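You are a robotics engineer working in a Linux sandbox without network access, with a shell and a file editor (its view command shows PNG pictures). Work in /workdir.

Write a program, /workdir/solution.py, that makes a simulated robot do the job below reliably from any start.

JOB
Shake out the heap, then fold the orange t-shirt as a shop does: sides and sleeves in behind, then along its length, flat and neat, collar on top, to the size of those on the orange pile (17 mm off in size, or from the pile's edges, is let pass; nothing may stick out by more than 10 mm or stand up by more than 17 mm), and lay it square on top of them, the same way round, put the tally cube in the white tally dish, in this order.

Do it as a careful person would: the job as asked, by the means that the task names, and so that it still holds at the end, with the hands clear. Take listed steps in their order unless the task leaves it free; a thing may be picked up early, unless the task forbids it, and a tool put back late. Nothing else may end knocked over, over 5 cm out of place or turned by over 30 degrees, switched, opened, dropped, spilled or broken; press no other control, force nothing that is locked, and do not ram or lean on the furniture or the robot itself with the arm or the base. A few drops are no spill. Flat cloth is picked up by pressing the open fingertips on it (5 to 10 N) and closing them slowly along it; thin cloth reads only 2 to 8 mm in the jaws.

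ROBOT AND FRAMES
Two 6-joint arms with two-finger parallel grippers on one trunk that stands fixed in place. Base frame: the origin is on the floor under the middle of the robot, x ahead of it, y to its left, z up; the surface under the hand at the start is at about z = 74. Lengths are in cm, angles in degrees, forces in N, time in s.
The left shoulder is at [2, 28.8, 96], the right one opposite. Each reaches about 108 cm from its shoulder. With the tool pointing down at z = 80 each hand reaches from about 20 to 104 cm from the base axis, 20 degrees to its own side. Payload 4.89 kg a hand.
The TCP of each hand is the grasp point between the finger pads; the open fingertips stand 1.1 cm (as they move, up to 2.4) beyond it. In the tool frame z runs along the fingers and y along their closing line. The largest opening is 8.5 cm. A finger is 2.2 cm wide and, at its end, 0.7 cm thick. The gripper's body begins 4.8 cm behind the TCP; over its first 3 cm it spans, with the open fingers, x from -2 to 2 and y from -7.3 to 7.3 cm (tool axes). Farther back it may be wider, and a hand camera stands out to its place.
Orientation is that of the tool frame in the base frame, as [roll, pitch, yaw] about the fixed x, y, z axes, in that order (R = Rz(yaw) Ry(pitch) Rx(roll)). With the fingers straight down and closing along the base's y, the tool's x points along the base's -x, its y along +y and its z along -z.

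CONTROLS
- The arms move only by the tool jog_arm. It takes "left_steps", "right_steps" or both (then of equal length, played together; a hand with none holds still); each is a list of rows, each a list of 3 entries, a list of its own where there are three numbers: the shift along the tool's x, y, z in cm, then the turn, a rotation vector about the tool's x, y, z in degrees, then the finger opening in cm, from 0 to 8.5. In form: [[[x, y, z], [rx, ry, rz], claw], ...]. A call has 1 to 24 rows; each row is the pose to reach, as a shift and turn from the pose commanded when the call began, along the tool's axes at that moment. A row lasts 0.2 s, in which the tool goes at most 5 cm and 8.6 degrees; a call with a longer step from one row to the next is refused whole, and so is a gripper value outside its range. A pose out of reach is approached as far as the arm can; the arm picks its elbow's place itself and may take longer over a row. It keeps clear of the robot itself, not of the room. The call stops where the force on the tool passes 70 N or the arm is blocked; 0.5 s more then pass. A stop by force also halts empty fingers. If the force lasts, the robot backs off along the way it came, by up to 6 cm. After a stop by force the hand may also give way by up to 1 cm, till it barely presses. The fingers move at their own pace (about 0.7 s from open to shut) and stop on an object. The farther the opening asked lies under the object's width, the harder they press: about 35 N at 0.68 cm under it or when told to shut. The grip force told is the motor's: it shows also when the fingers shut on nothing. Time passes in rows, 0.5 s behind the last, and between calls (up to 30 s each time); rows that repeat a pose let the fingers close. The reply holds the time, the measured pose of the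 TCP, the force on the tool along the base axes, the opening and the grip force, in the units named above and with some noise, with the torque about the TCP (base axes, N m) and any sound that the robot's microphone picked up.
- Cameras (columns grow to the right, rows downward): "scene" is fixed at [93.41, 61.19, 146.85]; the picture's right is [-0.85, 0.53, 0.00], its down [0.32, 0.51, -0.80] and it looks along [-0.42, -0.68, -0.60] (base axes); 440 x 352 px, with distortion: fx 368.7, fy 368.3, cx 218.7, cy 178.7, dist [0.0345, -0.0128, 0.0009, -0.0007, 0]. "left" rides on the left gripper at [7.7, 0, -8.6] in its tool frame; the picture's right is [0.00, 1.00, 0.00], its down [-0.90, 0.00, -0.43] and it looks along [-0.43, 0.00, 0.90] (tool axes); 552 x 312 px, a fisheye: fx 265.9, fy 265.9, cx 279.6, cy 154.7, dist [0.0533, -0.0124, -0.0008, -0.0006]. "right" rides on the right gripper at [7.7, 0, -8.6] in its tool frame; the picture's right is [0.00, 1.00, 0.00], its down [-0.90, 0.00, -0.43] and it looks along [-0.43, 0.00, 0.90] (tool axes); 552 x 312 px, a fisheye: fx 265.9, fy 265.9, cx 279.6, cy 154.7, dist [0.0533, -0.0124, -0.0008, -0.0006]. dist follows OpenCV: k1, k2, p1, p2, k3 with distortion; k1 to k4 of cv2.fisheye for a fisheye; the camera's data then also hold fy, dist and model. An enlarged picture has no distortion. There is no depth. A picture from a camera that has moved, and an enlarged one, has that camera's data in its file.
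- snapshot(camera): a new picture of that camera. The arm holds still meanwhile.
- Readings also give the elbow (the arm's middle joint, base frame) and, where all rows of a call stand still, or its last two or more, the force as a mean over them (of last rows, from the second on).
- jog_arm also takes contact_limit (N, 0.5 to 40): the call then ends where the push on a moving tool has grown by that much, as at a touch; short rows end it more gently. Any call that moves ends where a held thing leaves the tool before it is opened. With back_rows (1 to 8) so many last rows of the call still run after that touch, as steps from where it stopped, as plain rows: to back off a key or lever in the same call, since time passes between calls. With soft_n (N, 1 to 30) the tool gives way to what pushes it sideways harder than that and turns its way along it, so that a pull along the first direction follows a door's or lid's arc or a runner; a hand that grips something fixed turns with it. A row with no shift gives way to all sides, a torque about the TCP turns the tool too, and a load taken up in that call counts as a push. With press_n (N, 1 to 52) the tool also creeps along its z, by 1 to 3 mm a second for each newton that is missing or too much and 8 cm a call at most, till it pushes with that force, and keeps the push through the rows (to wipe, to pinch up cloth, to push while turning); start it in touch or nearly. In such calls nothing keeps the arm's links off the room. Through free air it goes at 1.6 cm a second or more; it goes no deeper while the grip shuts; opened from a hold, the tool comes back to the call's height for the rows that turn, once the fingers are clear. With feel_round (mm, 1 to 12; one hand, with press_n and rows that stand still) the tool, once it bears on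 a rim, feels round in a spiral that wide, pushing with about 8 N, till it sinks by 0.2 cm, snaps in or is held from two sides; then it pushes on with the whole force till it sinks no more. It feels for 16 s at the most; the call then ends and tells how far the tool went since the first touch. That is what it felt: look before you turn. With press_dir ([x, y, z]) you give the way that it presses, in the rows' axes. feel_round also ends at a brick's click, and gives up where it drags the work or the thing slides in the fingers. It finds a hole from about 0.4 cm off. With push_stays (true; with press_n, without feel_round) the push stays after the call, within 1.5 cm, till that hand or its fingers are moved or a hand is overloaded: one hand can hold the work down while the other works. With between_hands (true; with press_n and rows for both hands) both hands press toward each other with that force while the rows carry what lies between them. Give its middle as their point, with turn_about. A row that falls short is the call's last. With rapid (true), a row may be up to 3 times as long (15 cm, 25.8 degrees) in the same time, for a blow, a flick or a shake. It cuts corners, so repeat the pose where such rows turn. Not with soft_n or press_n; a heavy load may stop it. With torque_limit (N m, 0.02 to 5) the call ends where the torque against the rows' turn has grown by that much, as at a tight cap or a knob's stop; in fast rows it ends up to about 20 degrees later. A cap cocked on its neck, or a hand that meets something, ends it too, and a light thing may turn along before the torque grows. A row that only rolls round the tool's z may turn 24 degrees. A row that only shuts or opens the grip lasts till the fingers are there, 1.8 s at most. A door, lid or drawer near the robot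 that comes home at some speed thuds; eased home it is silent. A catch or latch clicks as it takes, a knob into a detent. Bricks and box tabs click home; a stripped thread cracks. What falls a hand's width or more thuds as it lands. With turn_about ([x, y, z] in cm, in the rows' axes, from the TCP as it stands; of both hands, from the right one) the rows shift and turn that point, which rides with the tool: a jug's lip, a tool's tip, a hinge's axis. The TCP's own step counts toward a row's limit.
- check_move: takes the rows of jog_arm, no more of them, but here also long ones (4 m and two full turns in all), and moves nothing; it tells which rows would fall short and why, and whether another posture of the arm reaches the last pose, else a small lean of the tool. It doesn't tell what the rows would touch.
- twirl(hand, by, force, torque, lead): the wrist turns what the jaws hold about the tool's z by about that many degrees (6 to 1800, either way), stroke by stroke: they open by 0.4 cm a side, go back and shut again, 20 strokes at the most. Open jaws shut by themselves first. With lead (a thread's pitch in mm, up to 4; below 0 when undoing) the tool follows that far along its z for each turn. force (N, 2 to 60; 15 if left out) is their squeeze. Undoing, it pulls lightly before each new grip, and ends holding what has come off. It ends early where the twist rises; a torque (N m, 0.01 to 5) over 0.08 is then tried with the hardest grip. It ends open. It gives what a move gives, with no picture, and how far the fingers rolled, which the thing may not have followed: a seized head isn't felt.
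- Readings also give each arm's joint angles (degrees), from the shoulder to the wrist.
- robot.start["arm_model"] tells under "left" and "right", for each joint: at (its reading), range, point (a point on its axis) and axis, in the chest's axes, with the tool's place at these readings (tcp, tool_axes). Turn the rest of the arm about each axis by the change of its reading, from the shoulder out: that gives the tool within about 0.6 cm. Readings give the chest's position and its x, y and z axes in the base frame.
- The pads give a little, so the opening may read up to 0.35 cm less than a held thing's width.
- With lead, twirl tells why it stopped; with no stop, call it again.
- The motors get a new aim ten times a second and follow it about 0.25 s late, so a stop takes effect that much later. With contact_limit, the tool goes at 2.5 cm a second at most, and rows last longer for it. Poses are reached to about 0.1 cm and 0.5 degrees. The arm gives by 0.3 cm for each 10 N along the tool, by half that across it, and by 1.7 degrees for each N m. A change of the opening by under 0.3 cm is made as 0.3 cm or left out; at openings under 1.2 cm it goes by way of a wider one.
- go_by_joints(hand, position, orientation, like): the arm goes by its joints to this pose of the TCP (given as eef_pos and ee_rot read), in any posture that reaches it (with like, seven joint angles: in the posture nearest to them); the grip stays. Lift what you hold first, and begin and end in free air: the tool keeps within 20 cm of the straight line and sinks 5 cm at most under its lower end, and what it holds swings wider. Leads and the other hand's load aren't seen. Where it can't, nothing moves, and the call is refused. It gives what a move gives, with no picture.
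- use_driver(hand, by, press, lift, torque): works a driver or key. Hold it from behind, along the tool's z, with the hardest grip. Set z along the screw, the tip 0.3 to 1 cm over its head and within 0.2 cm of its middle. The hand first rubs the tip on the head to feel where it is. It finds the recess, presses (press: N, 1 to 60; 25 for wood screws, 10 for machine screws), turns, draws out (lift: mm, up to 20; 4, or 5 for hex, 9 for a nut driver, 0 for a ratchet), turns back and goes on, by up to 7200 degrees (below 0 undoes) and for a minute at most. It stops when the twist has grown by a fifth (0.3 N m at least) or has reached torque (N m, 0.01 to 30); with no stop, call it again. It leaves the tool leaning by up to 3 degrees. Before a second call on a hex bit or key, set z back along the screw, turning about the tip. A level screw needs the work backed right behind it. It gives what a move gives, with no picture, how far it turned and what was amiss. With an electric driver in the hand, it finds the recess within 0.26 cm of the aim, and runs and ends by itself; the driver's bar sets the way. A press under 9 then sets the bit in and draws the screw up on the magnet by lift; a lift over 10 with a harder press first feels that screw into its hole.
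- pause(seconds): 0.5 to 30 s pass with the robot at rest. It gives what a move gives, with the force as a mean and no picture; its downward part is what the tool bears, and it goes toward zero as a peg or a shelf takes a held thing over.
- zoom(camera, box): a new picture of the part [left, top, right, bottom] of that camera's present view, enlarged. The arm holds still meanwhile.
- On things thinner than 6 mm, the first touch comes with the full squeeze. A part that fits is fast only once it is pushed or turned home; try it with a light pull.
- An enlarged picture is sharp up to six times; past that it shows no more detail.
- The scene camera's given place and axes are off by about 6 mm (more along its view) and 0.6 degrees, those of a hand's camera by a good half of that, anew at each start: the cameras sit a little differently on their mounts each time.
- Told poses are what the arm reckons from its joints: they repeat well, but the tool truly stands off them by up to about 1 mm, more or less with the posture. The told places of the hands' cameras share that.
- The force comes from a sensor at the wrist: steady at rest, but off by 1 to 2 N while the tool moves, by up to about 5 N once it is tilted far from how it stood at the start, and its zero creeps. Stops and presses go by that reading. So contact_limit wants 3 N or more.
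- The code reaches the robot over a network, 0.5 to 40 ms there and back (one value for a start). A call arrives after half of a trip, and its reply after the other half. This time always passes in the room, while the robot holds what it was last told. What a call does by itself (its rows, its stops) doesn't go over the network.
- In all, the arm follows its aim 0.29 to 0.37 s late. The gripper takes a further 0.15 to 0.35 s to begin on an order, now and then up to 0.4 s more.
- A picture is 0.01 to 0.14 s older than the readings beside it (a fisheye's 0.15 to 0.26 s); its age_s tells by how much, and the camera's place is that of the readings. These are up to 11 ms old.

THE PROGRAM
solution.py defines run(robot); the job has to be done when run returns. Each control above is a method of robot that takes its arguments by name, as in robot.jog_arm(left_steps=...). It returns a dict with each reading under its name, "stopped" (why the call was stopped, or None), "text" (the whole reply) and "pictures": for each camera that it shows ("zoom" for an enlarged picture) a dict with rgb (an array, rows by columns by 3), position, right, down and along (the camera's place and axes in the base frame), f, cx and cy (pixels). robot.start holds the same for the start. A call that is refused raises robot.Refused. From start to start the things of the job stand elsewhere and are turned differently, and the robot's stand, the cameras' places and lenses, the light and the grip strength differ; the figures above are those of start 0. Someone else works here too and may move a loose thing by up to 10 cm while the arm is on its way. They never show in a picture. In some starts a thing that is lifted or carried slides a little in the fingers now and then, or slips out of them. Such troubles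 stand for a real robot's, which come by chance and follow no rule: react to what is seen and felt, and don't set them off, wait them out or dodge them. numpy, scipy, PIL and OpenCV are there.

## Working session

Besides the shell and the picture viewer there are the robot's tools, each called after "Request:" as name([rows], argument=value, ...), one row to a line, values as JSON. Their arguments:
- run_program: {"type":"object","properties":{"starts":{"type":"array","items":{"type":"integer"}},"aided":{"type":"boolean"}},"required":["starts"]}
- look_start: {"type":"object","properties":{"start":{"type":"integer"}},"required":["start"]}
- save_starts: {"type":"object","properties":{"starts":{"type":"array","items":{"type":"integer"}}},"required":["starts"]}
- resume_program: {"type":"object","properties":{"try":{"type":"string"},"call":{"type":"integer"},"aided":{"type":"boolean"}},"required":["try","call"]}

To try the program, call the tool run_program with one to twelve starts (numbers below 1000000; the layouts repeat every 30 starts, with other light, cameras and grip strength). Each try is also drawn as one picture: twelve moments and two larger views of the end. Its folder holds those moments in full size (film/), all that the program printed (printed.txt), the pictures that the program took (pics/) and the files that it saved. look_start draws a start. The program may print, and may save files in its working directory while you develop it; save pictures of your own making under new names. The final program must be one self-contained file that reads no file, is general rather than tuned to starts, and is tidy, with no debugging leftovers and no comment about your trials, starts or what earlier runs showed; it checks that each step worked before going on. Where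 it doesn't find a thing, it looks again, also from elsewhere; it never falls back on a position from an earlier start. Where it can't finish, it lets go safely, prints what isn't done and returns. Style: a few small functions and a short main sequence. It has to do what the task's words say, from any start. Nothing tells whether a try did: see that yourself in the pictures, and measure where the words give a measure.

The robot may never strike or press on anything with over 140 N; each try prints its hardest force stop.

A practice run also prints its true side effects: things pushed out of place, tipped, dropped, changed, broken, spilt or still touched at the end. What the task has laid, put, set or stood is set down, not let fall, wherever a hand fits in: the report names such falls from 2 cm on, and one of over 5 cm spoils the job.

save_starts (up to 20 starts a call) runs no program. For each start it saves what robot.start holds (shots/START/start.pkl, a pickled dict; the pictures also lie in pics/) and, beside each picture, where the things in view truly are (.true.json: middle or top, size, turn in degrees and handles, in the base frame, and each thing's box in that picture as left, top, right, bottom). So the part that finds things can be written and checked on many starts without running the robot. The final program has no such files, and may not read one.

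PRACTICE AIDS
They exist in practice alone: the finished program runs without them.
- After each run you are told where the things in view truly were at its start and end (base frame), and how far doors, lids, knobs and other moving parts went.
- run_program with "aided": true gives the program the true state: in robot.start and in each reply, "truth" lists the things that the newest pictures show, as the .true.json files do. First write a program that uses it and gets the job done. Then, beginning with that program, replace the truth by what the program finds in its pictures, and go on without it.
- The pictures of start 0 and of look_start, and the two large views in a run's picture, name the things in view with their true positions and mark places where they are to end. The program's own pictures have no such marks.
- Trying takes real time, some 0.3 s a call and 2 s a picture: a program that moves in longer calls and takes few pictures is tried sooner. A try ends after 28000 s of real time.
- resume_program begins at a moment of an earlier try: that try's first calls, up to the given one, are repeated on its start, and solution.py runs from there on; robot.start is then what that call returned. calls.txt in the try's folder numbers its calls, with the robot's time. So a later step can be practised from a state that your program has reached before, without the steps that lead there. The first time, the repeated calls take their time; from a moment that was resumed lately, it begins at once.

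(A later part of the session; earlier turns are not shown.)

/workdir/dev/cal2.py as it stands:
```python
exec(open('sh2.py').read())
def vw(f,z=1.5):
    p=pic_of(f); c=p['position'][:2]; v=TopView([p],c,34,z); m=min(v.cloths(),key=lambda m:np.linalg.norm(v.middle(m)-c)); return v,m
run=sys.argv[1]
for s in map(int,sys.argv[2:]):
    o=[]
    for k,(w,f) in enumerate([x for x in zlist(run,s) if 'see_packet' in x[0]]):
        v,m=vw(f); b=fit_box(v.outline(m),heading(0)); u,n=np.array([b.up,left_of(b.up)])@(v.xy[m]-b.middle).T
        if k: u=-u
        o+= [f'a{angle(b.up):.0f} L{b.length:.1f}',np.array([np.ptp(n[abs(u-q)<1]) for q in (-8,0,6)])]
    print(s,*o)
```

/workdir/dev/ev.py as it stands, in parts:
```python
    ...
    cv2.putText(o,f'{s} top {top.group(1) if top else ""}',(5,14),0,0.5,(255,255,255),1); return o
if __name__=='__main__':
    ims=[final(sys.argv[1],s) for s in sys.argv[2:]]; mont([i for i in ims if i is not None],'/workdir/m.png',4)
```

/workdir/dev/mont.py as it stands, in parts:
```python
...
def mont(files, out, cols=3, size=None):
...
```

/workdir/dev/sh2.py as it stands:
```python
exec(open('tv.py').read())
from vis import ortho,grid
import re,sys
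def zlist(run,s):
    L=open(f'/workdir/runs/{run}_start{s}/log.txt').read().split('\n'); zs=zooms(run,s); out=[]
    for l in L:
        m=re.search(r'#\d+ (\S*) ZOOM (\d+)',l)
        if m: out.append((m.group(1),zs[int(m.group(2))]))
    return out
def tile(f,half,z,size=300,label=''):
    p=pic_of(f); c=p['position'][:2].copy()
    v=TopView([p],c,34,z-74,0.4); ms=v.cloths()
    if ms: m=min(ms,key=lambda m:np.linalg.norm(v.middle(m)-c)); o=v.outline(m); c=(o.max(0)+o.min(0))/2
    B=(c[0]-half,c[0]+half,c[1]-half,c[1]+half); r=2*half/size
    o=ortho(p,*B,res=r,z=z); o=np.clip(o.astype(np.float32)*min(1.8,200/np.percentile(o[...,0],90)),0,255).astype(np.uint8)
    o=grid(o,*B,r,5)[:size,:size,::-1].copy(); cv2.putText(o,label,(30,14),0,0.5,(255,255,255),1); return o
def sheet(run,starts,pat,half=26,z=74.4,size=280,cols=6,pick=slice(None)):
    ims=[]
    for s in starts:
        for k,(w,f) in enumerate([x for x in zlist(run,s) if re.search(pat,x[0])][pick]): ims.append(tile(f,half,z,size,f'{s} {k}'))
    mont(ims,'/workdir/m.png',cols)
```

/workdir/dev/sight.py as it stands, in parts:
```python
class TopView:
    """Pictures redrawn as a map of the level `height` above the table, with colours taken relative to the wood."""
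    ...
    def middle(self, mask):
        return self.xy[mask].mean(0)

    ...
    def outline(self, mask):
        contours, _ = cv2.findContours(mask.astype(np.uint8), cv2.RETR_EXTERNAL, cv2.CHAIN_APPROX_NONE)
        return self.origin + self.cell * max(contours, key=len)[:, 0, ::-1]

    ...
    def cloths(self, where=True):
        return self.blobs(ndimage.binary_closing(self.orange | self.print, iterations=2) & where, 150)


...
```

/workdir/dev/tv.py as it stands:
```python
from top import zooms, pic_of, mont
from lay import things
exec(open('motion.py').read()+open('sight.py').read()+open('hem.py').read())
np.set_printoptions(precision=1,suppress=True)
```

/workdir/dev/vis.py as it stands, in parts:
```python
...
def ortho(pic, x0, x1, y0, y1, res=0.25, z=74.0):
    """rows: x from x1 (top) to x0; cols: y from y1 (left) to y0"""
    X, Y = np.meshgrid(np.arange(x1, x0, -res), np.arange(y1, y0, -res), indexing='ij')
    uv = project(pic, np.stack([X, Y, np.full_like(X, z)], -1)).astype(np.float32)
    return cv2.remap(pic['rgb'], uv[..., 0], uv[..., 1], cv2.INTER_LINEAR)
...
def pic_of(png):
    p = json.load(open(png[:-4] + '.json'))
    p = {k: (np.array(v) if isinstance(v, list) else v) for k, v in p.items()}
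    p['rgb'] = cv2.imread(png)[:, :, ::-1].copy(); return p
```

View /workdir/m.png

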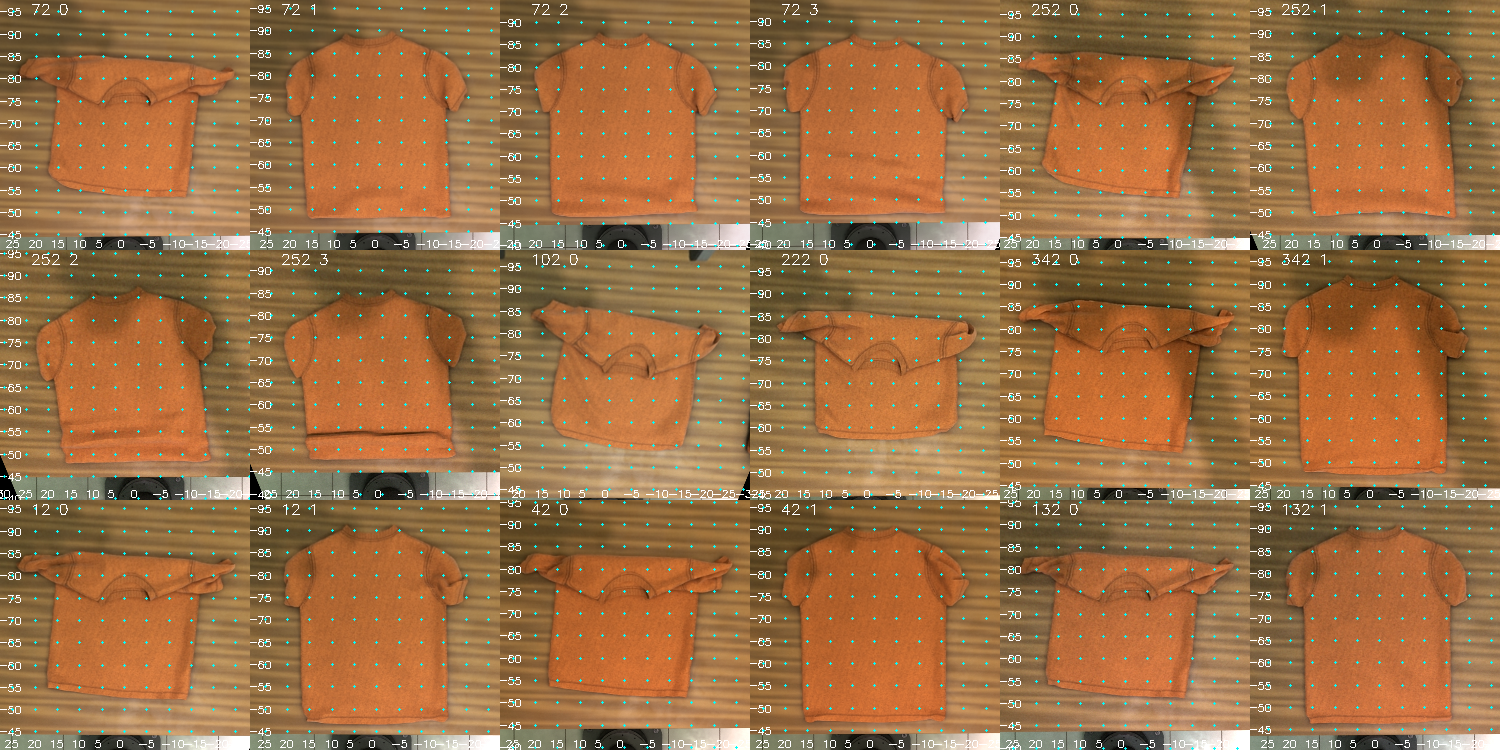

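```bash
cd /workdir/runs; for d in 019_start* 017_start*; do echo -n "$d "; grep -E "lay_flat/pinch|fit_body" $d/log.txt | awk '/fit_body/{printf "L%s ", $(NF-1)} /pinch/{n++; if(n%3==0){for(i=1;i<=NF;i++) if($i ~ /^w[0-9]/) printf "%s ", $i}}'; echo; done; tail -12 019_start342/log.txt | head -3 | cut -c1-400; grep turn_round 019_start342/log.txt | cut -c1-500; cd ../dev;  python3 ev.py 019 12 42 132 162 192 282 312; for s in 12 42 132 162 192 282 312; do grep -E "VARIANT|CAN|= overhang" ../runs/019_start$s/log.txt | cut -c8- | tr '\n' ' '; grep "overhang ZOOM" ../runs/019_start$s/log.txt | grep -o '\],[0-9.]*,0' | tr '\n' ' '; grep stack/pinch ../runs/019_start$s/log.txt | tail -1 | grep -o ' w[0-9.]*' | tr -d '\n'; echo; done; python3 cal2.py 019 12 42 132 162 192 282 312
```

```text
019_start102 L30.12 
019_start12 L32.07 w0.29 w0.32 L44.47 L45.05 
019_start132 L31.95 w0.3 w0.3 L44.16 L44.8 
019_start162 L31.47 w0.36 w0.31 L42.12 L42.2 
019_start192 L31.38 w0.28 w0.28 L44.17 L44.18 
019_start222 L27.95 
019_start252 L31.66 w0.84 w0.52 L40.17 w0.48 w0.48 L38.59 w0.48 w0.52 L37.38 w0.48 w0.76 
019_start282 L31.92 w0.37 w0.3 L44.44 L44.18 
019_start312 L32.54 w0.24 w0.29 L45.47 L44.45 
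019_start342 L32.4 w0.29 w0.32 L44.47 L44.52 
019_start42 L31.67 w0.24 w0.28 L43.75 L44.78 
019_start72 L30.77 w0.36 w0.4 L41.37 w0.64 w0.72 L40.79 w0.4 w0.4 L39.8 w0.4 w0.64 
017_start0 L32.04 w0.22 w0.3 L44.63 L44.81 
017_start1 L31.42 w0.6 w0.36 L42.2 L43.25 
017_start13 
017_start18 L30.97 w0.7 w0.32 L43.39 L44.14 
017_start2 
017_start20 L31.13 w0.44 w0.36 L41.5 w0.56 w0.36 L42.51 L43.36 
017_start24 L31.15 w0.34 w0.3 L43.02 L43.96 
017_start26 L31.09 w0.45 w0.32 L43.23 L43.54 
017_start4 L31.09 w0.27 w0.31 L43.83 L44.0 
017_start5 L31.52 w0.31 w0.31 L43.5 L44.48 
017_start6 L29.34 w0.27 w0.4 L43.26 L44.39 
017_start8 L31.31 w0.41 w0.44 L42.28 L42.63 
    stack(arms, room, turn_round(arms, room, fold(arms, room)))
                      ~~~~~~~~~~^^^^^^^^^^^^^^^^^^^^^^^^^^^^^^
  File "solution.py", line 685, in turn_round
[ 960] #52 turn_round/slide t 113.5 l [76.8, 6.2, 36.0, 0.0, 0.0, -0.0] F[-0.1, 0.0, -0.4] w8.51 r [75.6, -5.2, 12.1, -70.6, -0.4, -0.1] F[-0.2, -0.1, -0.3] w8.51  NOTE right hand OOR: row 15 (row 15: the arm would meet the other arm; short by 0.9 cm and 3.0 degrees)
    stack(arms, room, turn_round(arms, room, fold(arms, room)))
  File "solution.py", line 685, in turn_round
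VARIANT 0 CAN True   = overhang 1.88   = overhang 2.06 ],82.2,0 ],81.6,0  w0.61 w0.61
VARIANT 1 CAN True   = overhang 2.49   = overhang 2.53 ],82.0,0 ],81.6,0  w0.36 w0.52
VARIANT 4 CAN True   = overhang 2.41   = overhang 2.56 ],82.0,0 ],81.6,0  w0.59 w0.81
VARIANT 5 CAN True   = overhang 1.49   = overhang 1.6 ],82.1,0 ],81.7,0  w0.44 w0.6
VARIANT 6 CAN True   = overhang 1.9   = overhang 1.8 ],81.9,0 ],81.3,0  w0.64 w0.48
VARIANT 9 CAN True   = overhang 5.32   = overhang 5.38 ],81.6,0 ],81.3,0  w0.18 w0.55
VARIANT 10 CAN True   = overhang 1.82   = overhang 1.7 ],81.6,0 ],81.2,0  w0.65 w0.53
12 a1 L22.0 [19.4 19.1 19.1] a-7 L22.0 [18.5 18.8 19. ]
42 a2 L22.8 [18.9 18.4 18.3] a-1 L23.0 [18.  18.9 18.8]
132 a2 L22.4 [18.8 18.3 18.3] a-3 L22.8 [18.  18.7 19.2]
162 a4 L22.1 [18.  18.3 18. ] a3 L22.0 [17.6 18.3 18.1]
192 a2 L22.5 [18.5 18.9 18.6] a-12 L22.7 [18.2 19.5 20.2]
282 a1 L22.0 [18.5 18.3 18.6] a1 L22.2 [18.  18.2 18.2]
312 a-1 L22.2 [19.4 19.7 20.1] a-8 L22.4 [18.6 18.8 19.1]
```

View /workdir/m.png

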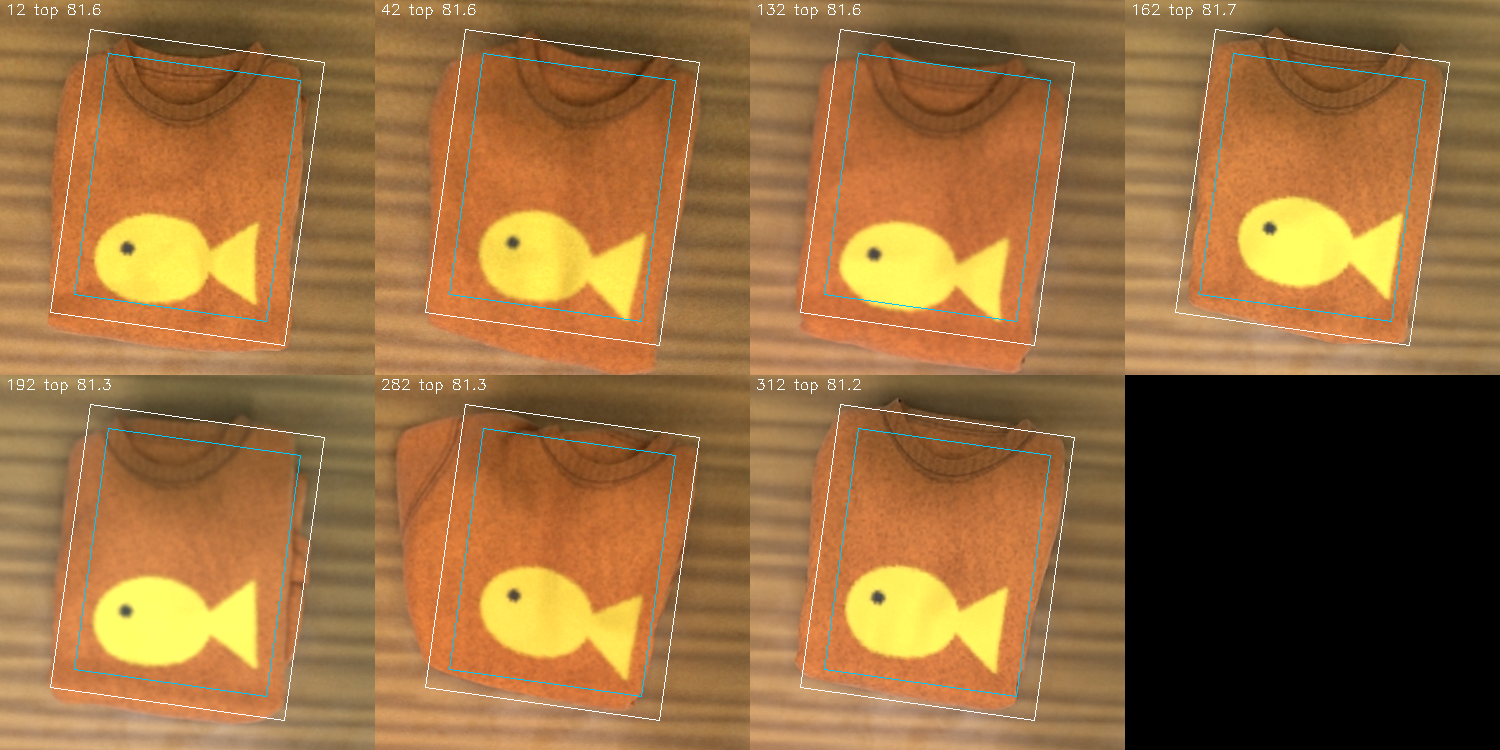

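```bash
cd /workdir/dev; cat > hemv.py <<'E'
exec(open('sh2.py').read())
def strip(run,s,k):
    f=[f for w,f in zlist(run,s) if 'spread' in w][k]; p=pic_of(f); c=p['position'][:2]
    v=TopView([p],c,34,0.4); m=min(v.cloths(),key=lambda m:np.linalg.norm(v.middle(m)-c)); o=v.outline(m); x=o[:,0].min(); y=v.middle(m)[1]
    B=(x-2,x+11,y-21,y+21); r=42/500
    im=ortho(p,*B,res=r,z=74.4); im=np.clip(im.astype(np.float32)*min(1.8,220/np.percentile(im[...,0],90)),0,255).astype(np.uint8)[:150,:495,::-1].copy()
    cv2.putText(im,f'{s} {k}',(5,14),0,0.5,(255,255,255),1); return im
if __name__=='__main__':
    mont([strip(*a.split(':')[:2],int(a.split(':')[2])) for a in sys.argv[1:]],'/workdir/m.png',3)
E
python3 hemv.py 019:72:0 019:252:0 019:162:0 019:72:1 019:252:1 019:162:1 017:1:0 017:18:0 017:20:0 017:1:1 017:18:1 017:20:1 019:12:0 019:192:0 019:312:0 019:12:1 019:192:1 019:312:1
```

```text
(no output)
```

View /workdir/m.png

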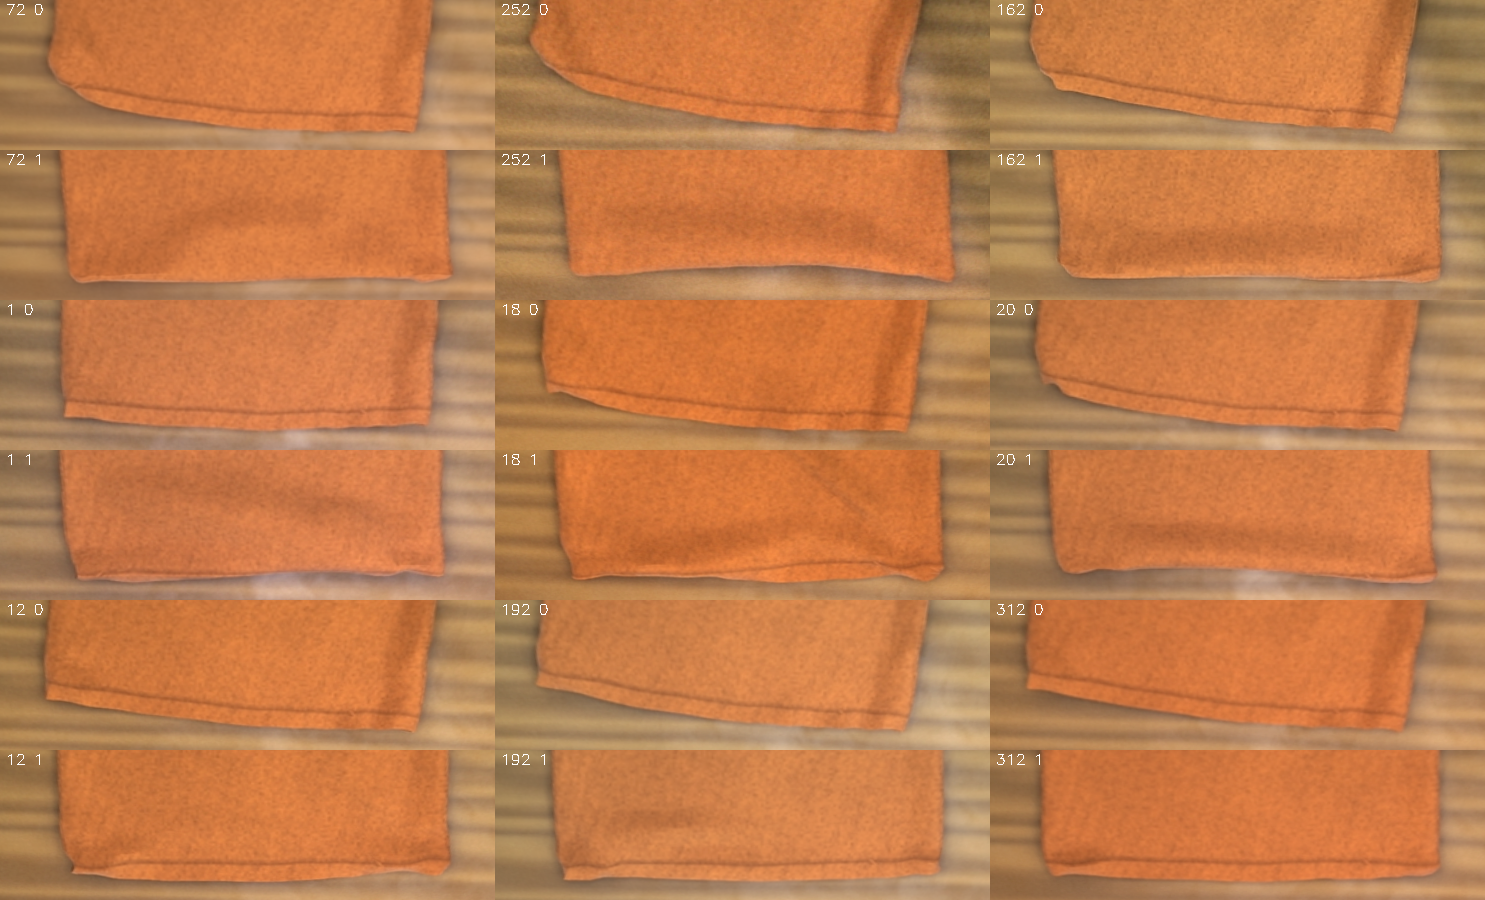

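```bash
cd /workdir/dev; wc -l *.py; cat b.sh; cat motion.py
```

```text
    56 acts.py
   128 base.py
    13 cal.py
    11 cal2.py
   202 core.py
    16 devhooks.py
    29 e1.py
    21 e2.py
    75 e3.py
    59 e4.py
   108 e5.py
    53 e6.py
    19 e7.py
    18 ev.py
    10 ev2.py
    63 exp.py
   134 hands.py
   109 hands_v1.py
    40 hem.py
     9 hemv.py
   324 job.py
   256 job_v1.py
     7 lay.py
     7 lt.py
    11 lt2.py
    32 mock.py
    13 mont.py
   155 motion.py
    13 plan_test.py
    26 probe.py
    21 sh2.py
    13 sheet.py
   118 sight.py
    44 spy.py
    19 stereo.py
    16 survey_test.py
     7 t.py
     9 top.py
     4 tv.py
     6 var.py
    44 vis.py
  2318 total
#!/bin/bash
cd /workdir/dev; cat motion.py sight.py hem.py hands.py job.py "$@" spy.py > /workdir/solution.py; python3 -m pyflakes /workdir/solution.py 2>/dev/null | head
from collections import namedtuple

import numpy as np
import cv2
from scipy import ndimage, optimize
from scipy.spatial.transform import Rotation

TABLE = 74.0
PILE = 4.2
HANDS = ('left', 'right')
SIDE = {'left': 1.0, 'right': -1.0}
BASE = {'left': np.array([6.0, 42.0]), 'right': np.array([6.0, -42.0])}
TIP = 2.3
UP = np.eye(7)[2]
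Box = namedtuple('Box', 'middle up length width')


def unit(v):
    v = np.asarray(v, float)
    return v / max(np.linalg.norm(v), 1e-9)


def heading(deg):
    return np.array([np.cos(np.radians(deg)), np.sin(np.radians(deg))])


def angle(v):
    return np.degrees(np.arctan2(v[1], v[0]))


def left_of(v):
    return np.array([-v[1], v[0]])


def wrap(deg, about=0.0, period=360.0):
    return (deg - about + period / 2) % period - period / 2 + about


def pose(xy, height, yaw=0.0, lean=(0.0, 0.0), grip=0.0):
    return np.array([xy[0], xy[1], height, yaw, lean[0], lean[1], grip], float)


def frame(p):
    c, s = heading(p[3])
    axes = cv2.Rodrigues(np.radians([p[5], -p[4], 0.0]))[0] @ [[-c, -s, 0], [-s, c, 0], [0, 0, -1.0]]
    return np.array([p[0], p[1], TABLE + p[2]]) - TIP * axes[:, 2], axes


def read_pose(hand, reading):
    axes = Rotation.from_euler('xyz', reading[hand + '_ee_rot'], degrees=True).as_matrix()
    tip = np.array(reading[hand + '_eef_pos']) + TIP * axes[:, 2]
    lean = unit(axes[:2, 2]) * np.degrees(np.arccos(min(1.0, -axes[2, 2])))
    level = Rotation.from_rotvec([-lean[1], lean[0], 0], degrees=True).as_matrix() @ axes
    yaw = wrap(angle(-level[:2, 0]), -SIDE[hand] * reading[hand + '_joint angles'][0])
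    return pose(tip, tip[2] - TABLE, yaw, lean, np.clip(reading[hand + '_width'], 0, 8.5))


def spare_reach(hand, p):
    """How far the arm is from being stretched out, and from meeting its own base."""
    tcp, axes = frame(p)
    z = axes[:, 2]
    wrist = tcp - 24.2 * z - [*BASE[hand], 96.0]
    rho = max(np.hypot(wrist[0], wrist[1]), 13.4)
    ax, ay = left_of(heading(angle(wrist) + SIDE[hand] * np.degrees(np.arcsin(13.3 / rho))))
    link = unit([-z[2] * ay, z[2] * ax, z[0] * ay - z[1] * ax])
    return (81.7 - np.linalg.norm(wrist + 13.3 * SIDE[hand] * np.array([ax, ay, 0.0]) - 10.0 * link),
            rho - np.interp(wrist[2], (17, 25), (26.7, 18.5)))


def within_reach(hand, p, way=None, spare=2.0):
    """The pose, leaning as much more as the arm needs to get there; along `way` if one is given."""
    far, near = spare_reach(hand, p)
    if min(far, near) >= spare:
        return p
    out = unit(p[:2] - BASE[hand]) * np.sign(near - far)
    step = np.zeros(7)
    step[4:6] = out if way is None else way * np.sign(way @ out)
    leans = np.arange(0.0, 76.0, 7.5)
    room = np.array([min(spare_reach(hand, p + k * step)) for k in leans])
    best = room.argmax() + 1
    return p + np.interp(spare, room[:best], leans[:best]) * step


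def lean_needed(hand, p, way=None):
    p = within_reach(hand, p, way)
    return np.linalg.norm(p[4:6]) if min(spare_reach(hand, p)) > 1.5 else 90.0


def stride(a, b, speed, turn):
    (p, r), (q, s) = frame(a), frame(b)
    turned = np.degrees(np.arccos(np.clip((np.trace(r.T @ s) - 1) / 2, -1, 1)))
    return max(np.linalg.norm(q - p) / speed, turned / turn)


class Arms:
    def __init__(self, robot):
        self.robot = robot
        self.reading = robot.start
        self.at = {h: read_pose(h, robot.start) for h in HANDS}
        for h in HANDS:
            if robot.start[h + '_gripper_force'] > 4 and robot.start[h + '_width'] < 2:
                self.at[h][6] = 0.0

    def rows(self, ways, speed, turn):
        rows = {h: [self.at[h]] for h in ways}
        for k in range(max(map(len, ways.values()))):
            goal = {h: within_reach(h, w[min(k, len(w) - 1)]) for h, w in ways.items()}
            count = max(1, *(int(np.ceil(max(stride(rows[h][-1], goal[h], speed, turn),
                                             abs(goal[h][3] - rows[h][-1][3]) / turn))) for h in ways))
            while True:
                leg = {h: [within_reach(h, p, spare=1.0) for p in np.linspace(rows[h][-1], goal[h], count + 1)[1:]] for h in ways}
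                if count > 60 or all(stride(a, b, speed, turn) < 1.02 for h in ways for a, b in zip(rows[h][-1:] + leg[h], leg[h])):
                    break
                count += 1 + count // 5
            for h in ways:
                rows[h] += [np.append(p[:6], goal[h][6]) for p in leg[h]]
        return {h: r[1:] for h, r in rows.items()}

    def steps(self, hand, rows):
        origin, axes = frame(self.at[hand])
        return [[(axes.T @ (tcp - origin)).tolist(), Rotation.from_matrix(axes.T @ turned).as_rotvec(degrees=True).tolist(), float(row[6])]
                for row, (tcp, turned) in zip(rows, map(frame, rows))]

    def can_go(self, ways):
        steps = {h + '_steps': self.steps(h, [within_reach(h, p) for p in poses]) for h, poses in ways.items()}
        return 'fall short' not in self.robot.check_move(**steps)['text']

    def move(self, ways, speed=4.8, **options):
        """Take the hands through their poses, in step; tells whether they got to the last."""
        rows = self.rows({h: np.atleast_2d(w) for h, w in ways.items()}, speed, 24.0 if options.get('rapid') else 8.2)
        for first in range(0, max(map(len, rows.values())), 24):
            part = {h: r[first:first + 24] for h, r in rows.items()}
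            self.reading = self.robot.jog_arm(**{h + '_steps': self.steps(h, r) for h, r in part.items()}, **options)
            told = {h: read_pose(h, self.reading) for h in part}
            short = self.reading['stopped'] or any(np.linalg.norm(told[h][:3] - r[-1][:3]) > 1.5 for h, r in part.items())
            self.at.update({h: np.append(told[h][:6], r[-1][6]) if short else r[-1] for h, r in part.items()})
            if short:
                return False
        return True

    def shifted(self, hand, xy=(0.0, 0.0), up=0.0, grip=None):
        p = self.at[hand] + [xy[0], xy[1], up, 0, 0, 0, 0]
        p[6] = p[6] if grip is None else grip
        return p

    def force(self, hand):
        return np.array(self.reading[hand + '_contact_force'])

    def width(self, hand):
        return self.reading[hand + '_width']

    def holds(self, hand):
        return self.at[hand][6] < self.width(hand) - 0.12
```

```bash
cd /workdir/dev; cat sight.py hem.py
```

```text
class TopView:
    """Pictures redrawn as a map of the level `height` above the table, with colours taken relative to the wood."""

    def __init__(self, pictures, centre, half, height=0.4, cell=0.15):
        self.origin, self.cell = np.asarray(centre, float) - half, cell
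        self.xy = self.origin + cell * np.moveaxis(np.indices((np.ones(2) * 2 * half / cell).astype(int)), 0, -1)
        nearest = np.argmin([np.linalg.norm(self.xy - p['position'][:2], axis=-1) for p in pictures], axis=0)
        self.red, self.yellow, self.light = np.choose(nearest, [self.colours(p, height) for p in pictures])
        self.orange = ndimage.binary_opening((self.red > 0.125) & (self.light > -2.0), iterations=round(0.3 / cell))
        self.print = ndimage.binary_opening((self.red < -0.06) & (self.yellow > 0.2), iterations=round(0.3 / cell))

    def colours(self, picture, height):
        r, g, b = np.log(np.moveaxis(cv2.GaussianBlur(picture['rgb'].astype(np.float32), (0, 0), 1.0) + 4, -1, 0))
        brown = (r - b > 0.5) & (r - g > 0.13)
        counts, edges = np.histogram((r - g)[brown], 45, (0.1, 1.0))
        counts = ndimage.gaussian_filter1d(counts.astype(float), 1.5)
        peak = np.flatnonzero((counts == ndimage.maximum_filter1d(counts, 9)) & (counts >= 0.2 * counts.max()))[0]
        wood = brown & (abs(r - g - edges[peak] - 0.01) < 0.05)
        ray = np.dstack([self.xy, np.full(self.xy.shape[:2], TABLE + height)]) - picture['position']
        scale = picture['f'] / np.maximum(ray @ picture['along'], 1e-3)
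        u, v = ray @ picture['right'] * scale + picture['cx'], ray @ picture['down'] * scale + picture['cy']
        return [cv2.remap(c - (np.median(c[wood]) if wood.any() else 1.0), np.float32(u), np.float32(v), cv2.INTER_LINEAR, borderValue=-3.0)
                for c in (r - g, g - b, g)]

    def area(self, mask):
        return mask.sum() * self.cell ** 2

    def middle(self, mask):
        return self.xy[mask].mean(0)

    def blobs(self, mask, least, most=np.inf):
        labels, _ = ndimage.label(mask)
        areas = np.bincount(labels.ravel()) * self.cell ** 2
        return [ndimage.binary_fill_holes(labels == k) for k in range(1, len(areas)) if least < areas[k] < most]

    def outline(self, mask):
        contours, _ = cv2.findContours(mask.astype(np.uint8), cv2.RETR_EXTERNAL, cv2.CHAIN_APPROX_NONE)
        return self.origin + self.cell * max(contours, key=len)[:, 0, ::-1]

    def sample(self, image, xy):
        return ndimage.map_coordinates(image, np.moveaxis((xy - self.origin) / self.cell, -1, 0), order=1, mode='nearest')

    def depth(self, mask):
        return (ndimage.distance_transform_edt(mask) - ndimage.distance_transform_edt(~mask)) * self.cell

    def cloths(self, where=True):
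        return self.blobs(ndimage.binary_closing(self.orange | self.print, iterations=2) & where, 150)


def find_table(view):
    wood = (view.red > -0.1) & (view.yellow > -0.35)
    top = max(view.blobs(ndimage.binary_opening(wood, iterations=4), 500), key=np.sum, default=None)
    if top is None:
        return None
    xs, ys = view.xy[top.sum(1) > 0.5 * top.sum(1).max(), 0, 0], view.xy[0, top.sum(0) > 0.5 * top.sum(0).max(), 1]
    return np.array([[xs.min(), ys.min()], [xs.max(), ys.max()]])


def find_cube(view, table):
    spots = [m for m in view.blobs(view.orange & (view.red > 0.28), 2.5, 25)
             if np.all(abs(view.middle(m) - table.mean(0)) < np.ptp(table, axis=0) / 2)
             and np.median(view.red[ndimage.binary_dilation(m, iterations=round(2 / view.cell)) & ~m]) < 0.12]
    if not spots:
        return None
    cube = max(spots, key=lambda m: view.red[m].mean())
    return view.middle(cube), cv2.minAreaRect(view.outline(cube).astype(np.float32))[2]


def find_dish(view, radius=5.5):
    pale = ((view.red < -0.13) & (view.yellow < -0.2) & (view.light > -0.4)).astype(np.float32)
    wood = (abs(view.red) < 0.1).astype(np.float32)
    steps = np.arange(-round(9 / view.cell), round(9 / view.cell) + 1) * view.cell
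    r = np.hypot(*np.meshgrid(steps, steps))
    disc, ring = np.float32(r < radius), np.float32((r > radius) & (r < radius + 3))
    score = cv2.filter2D(pale, -1, disc / disc.sum()) + cv2.filter2D(wood, -1, ring / ring.sum())
    return (view.xy[np.unravel_index(score.argmax(), score.shape)], radius) if score.max() > 1.4 else None


def fit_box(outline, up):
    """Middle, lengthwise direction, length and width of a folded shirt; its sides give the direction."""
    up = heading(wrap(cv2.minAreaRect(outline.astype(np.float32))[2], angle(up), 90))
    for _ in range(2):
        u, n = outline @ up, outline @ left_of(up)
        u, n = u - (u.max() + u.min()) / 2, n - (n.max() + n.min()) / 2
        sides = [(abs(u) < 0.7 * u.max()) & (s * n > 0.5 * n.max()) for s in (1, -1)]
        up = unit(up + np.mean([np.polyfit(u[side], n[side], 1)[0] for side in sides]) * left_of(up))
    u, n = outline @ up, outline @ left_of(up)
    left, right = (np.median(n[side]) for side in sides)
    low, high = np.percentile(u, [3, 99])
    return Box((low + high) / 2 * up + (left + right) / 2 * left_of(up), up, high - low, left - right)


def squareness(view, mask):
    return view.area(mask) / np.prod(cv2.minAreaRect(view.outline(mask).astype(np.float32))[1])


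def find_pile(view):
    piles = [m for m in view.cloths() if view.area(m & view.print) > 35 and squareness(view, m) > 0.8 and view.area(m) < 750]
    if not piles:
        return None
    pile = max(piles, key=lambda m: squareness(view, m))
    return fit_box(view.outline(pile), view.middle(pile) - view.middle(pile & view.print))


def find_shirt(view, pile):
    offset = view.xy - pile.middle
    on_pile = (abs(offset @ pile.up) < pile.length / 2 + 2) & (abs(offset @ left_of(pile.up)) < pile.width / 2 + 2)
    shirt = max(view.cloths(~on_pile), key=np.sum, default=None)
    return None if shirt is None else (view.middle(shirt), view, shirt)


def far_ends(outline):
    hull = cv2.convexHull(outline.astype(np.float32))[:, 0]
    gaps = np.linalg.norm(hull[:, None] - hull, axis=-1)
    ends = hull[list(np.unravel_index(gaps.argmax(), gaps.shape))].astype(float)
    return ends[np.argsort(-ends[:, 1])]


def fit_hem(view, mask, width=32.0, depth=18.0):
    inside = view.depth(mask)
    along, across = np.linspace(0, depth, 10), np.linspace(-width / 2, width / 2, 17)
    edge = np.vstack([np.c_[0 * across, across], np.c_[along, 0 * along + width / 2], np.c_[along, 0 * along - width / 2]])
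    normal = np.vstack([[(1, 0)] * 17, [(0, -1)] * 10, [(0, 1)] * 10])

    def misfit(middle, deg):
        axes = np.array([heading(deg), left_of(heading(deg))])
        on = view.sample(inside, middle[..., None, :] + edge @ axes)
        within = view.sample(inside, middle[..., None, :] + (edge + 2 * normal) @ axes)
        beyond = view.sample(inside, middle[..., None, :] + (edge - 3 * normal) @ axes)
        return (np.minimum(np.abs(on), 3) + np.clip(-within, 0, 3) + 2 * np.clip(beyond + 0.5, 0, 3)).mean(-1)

    outline = view.outline(mask)[::6]
    table = np.array([misfit(outline, deg) for deg in range(0, 360, 5)])
    turn, spot = np.unravel_index(table.argmin(), table.shape)
    start = np.append(outline[spot], 5.0 * turn)
    best = optimize.minimize(lambda p: misfit(p[:2], p[2]), start, method='Nelder-Mead',
                             options=dict(initial_simplex=np.vstack([start, start + np.diag([1.0, 1.0, 3.0])]), xatol=0.05, fatol=0.005))
    return best.x[:2], heading(best.x[2]), best.fun


def hem_corners(view, mask, middle, up):
    outline = view.outline(mask)
    outline = outline[(outline - middle) @ up < 10]
    return [outline[np.argmax(outline @ (s * left_of(up) - up))] for s in (1, -1)]


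def fit_body(view, mask, hem, up, last):
    """The shirt as a box that starts at the middle of the hem; its sides up to `last` give direction and width."""
    u, n = np.array([up, left_of(up)]) @ (view.outline(mask) - hem).T
    steps = np.arange(4.0, min(last, u.max() - 2), 2.0)
    left, right = np.array([(n[abs(u - k) < 0.6].max(), n[abs(u - k) < 0.6].min()) for k in steps]).T
    slope, shift = np.polyfit(steps, (left + right) / 2, 1)
    hem, up = hem + shift * left_of(up), unit(up + slope * left_of(up))
    u, n = np.array([up, left_of(up)]) @ (view.outline(mask) - hem).T
    low = np.median(u[(abs(n) < 7) & (u < u.mean())])
    return Box(hem + low * up, up, u[abs(n) < 8].max() - low, np.median(left - right))
```

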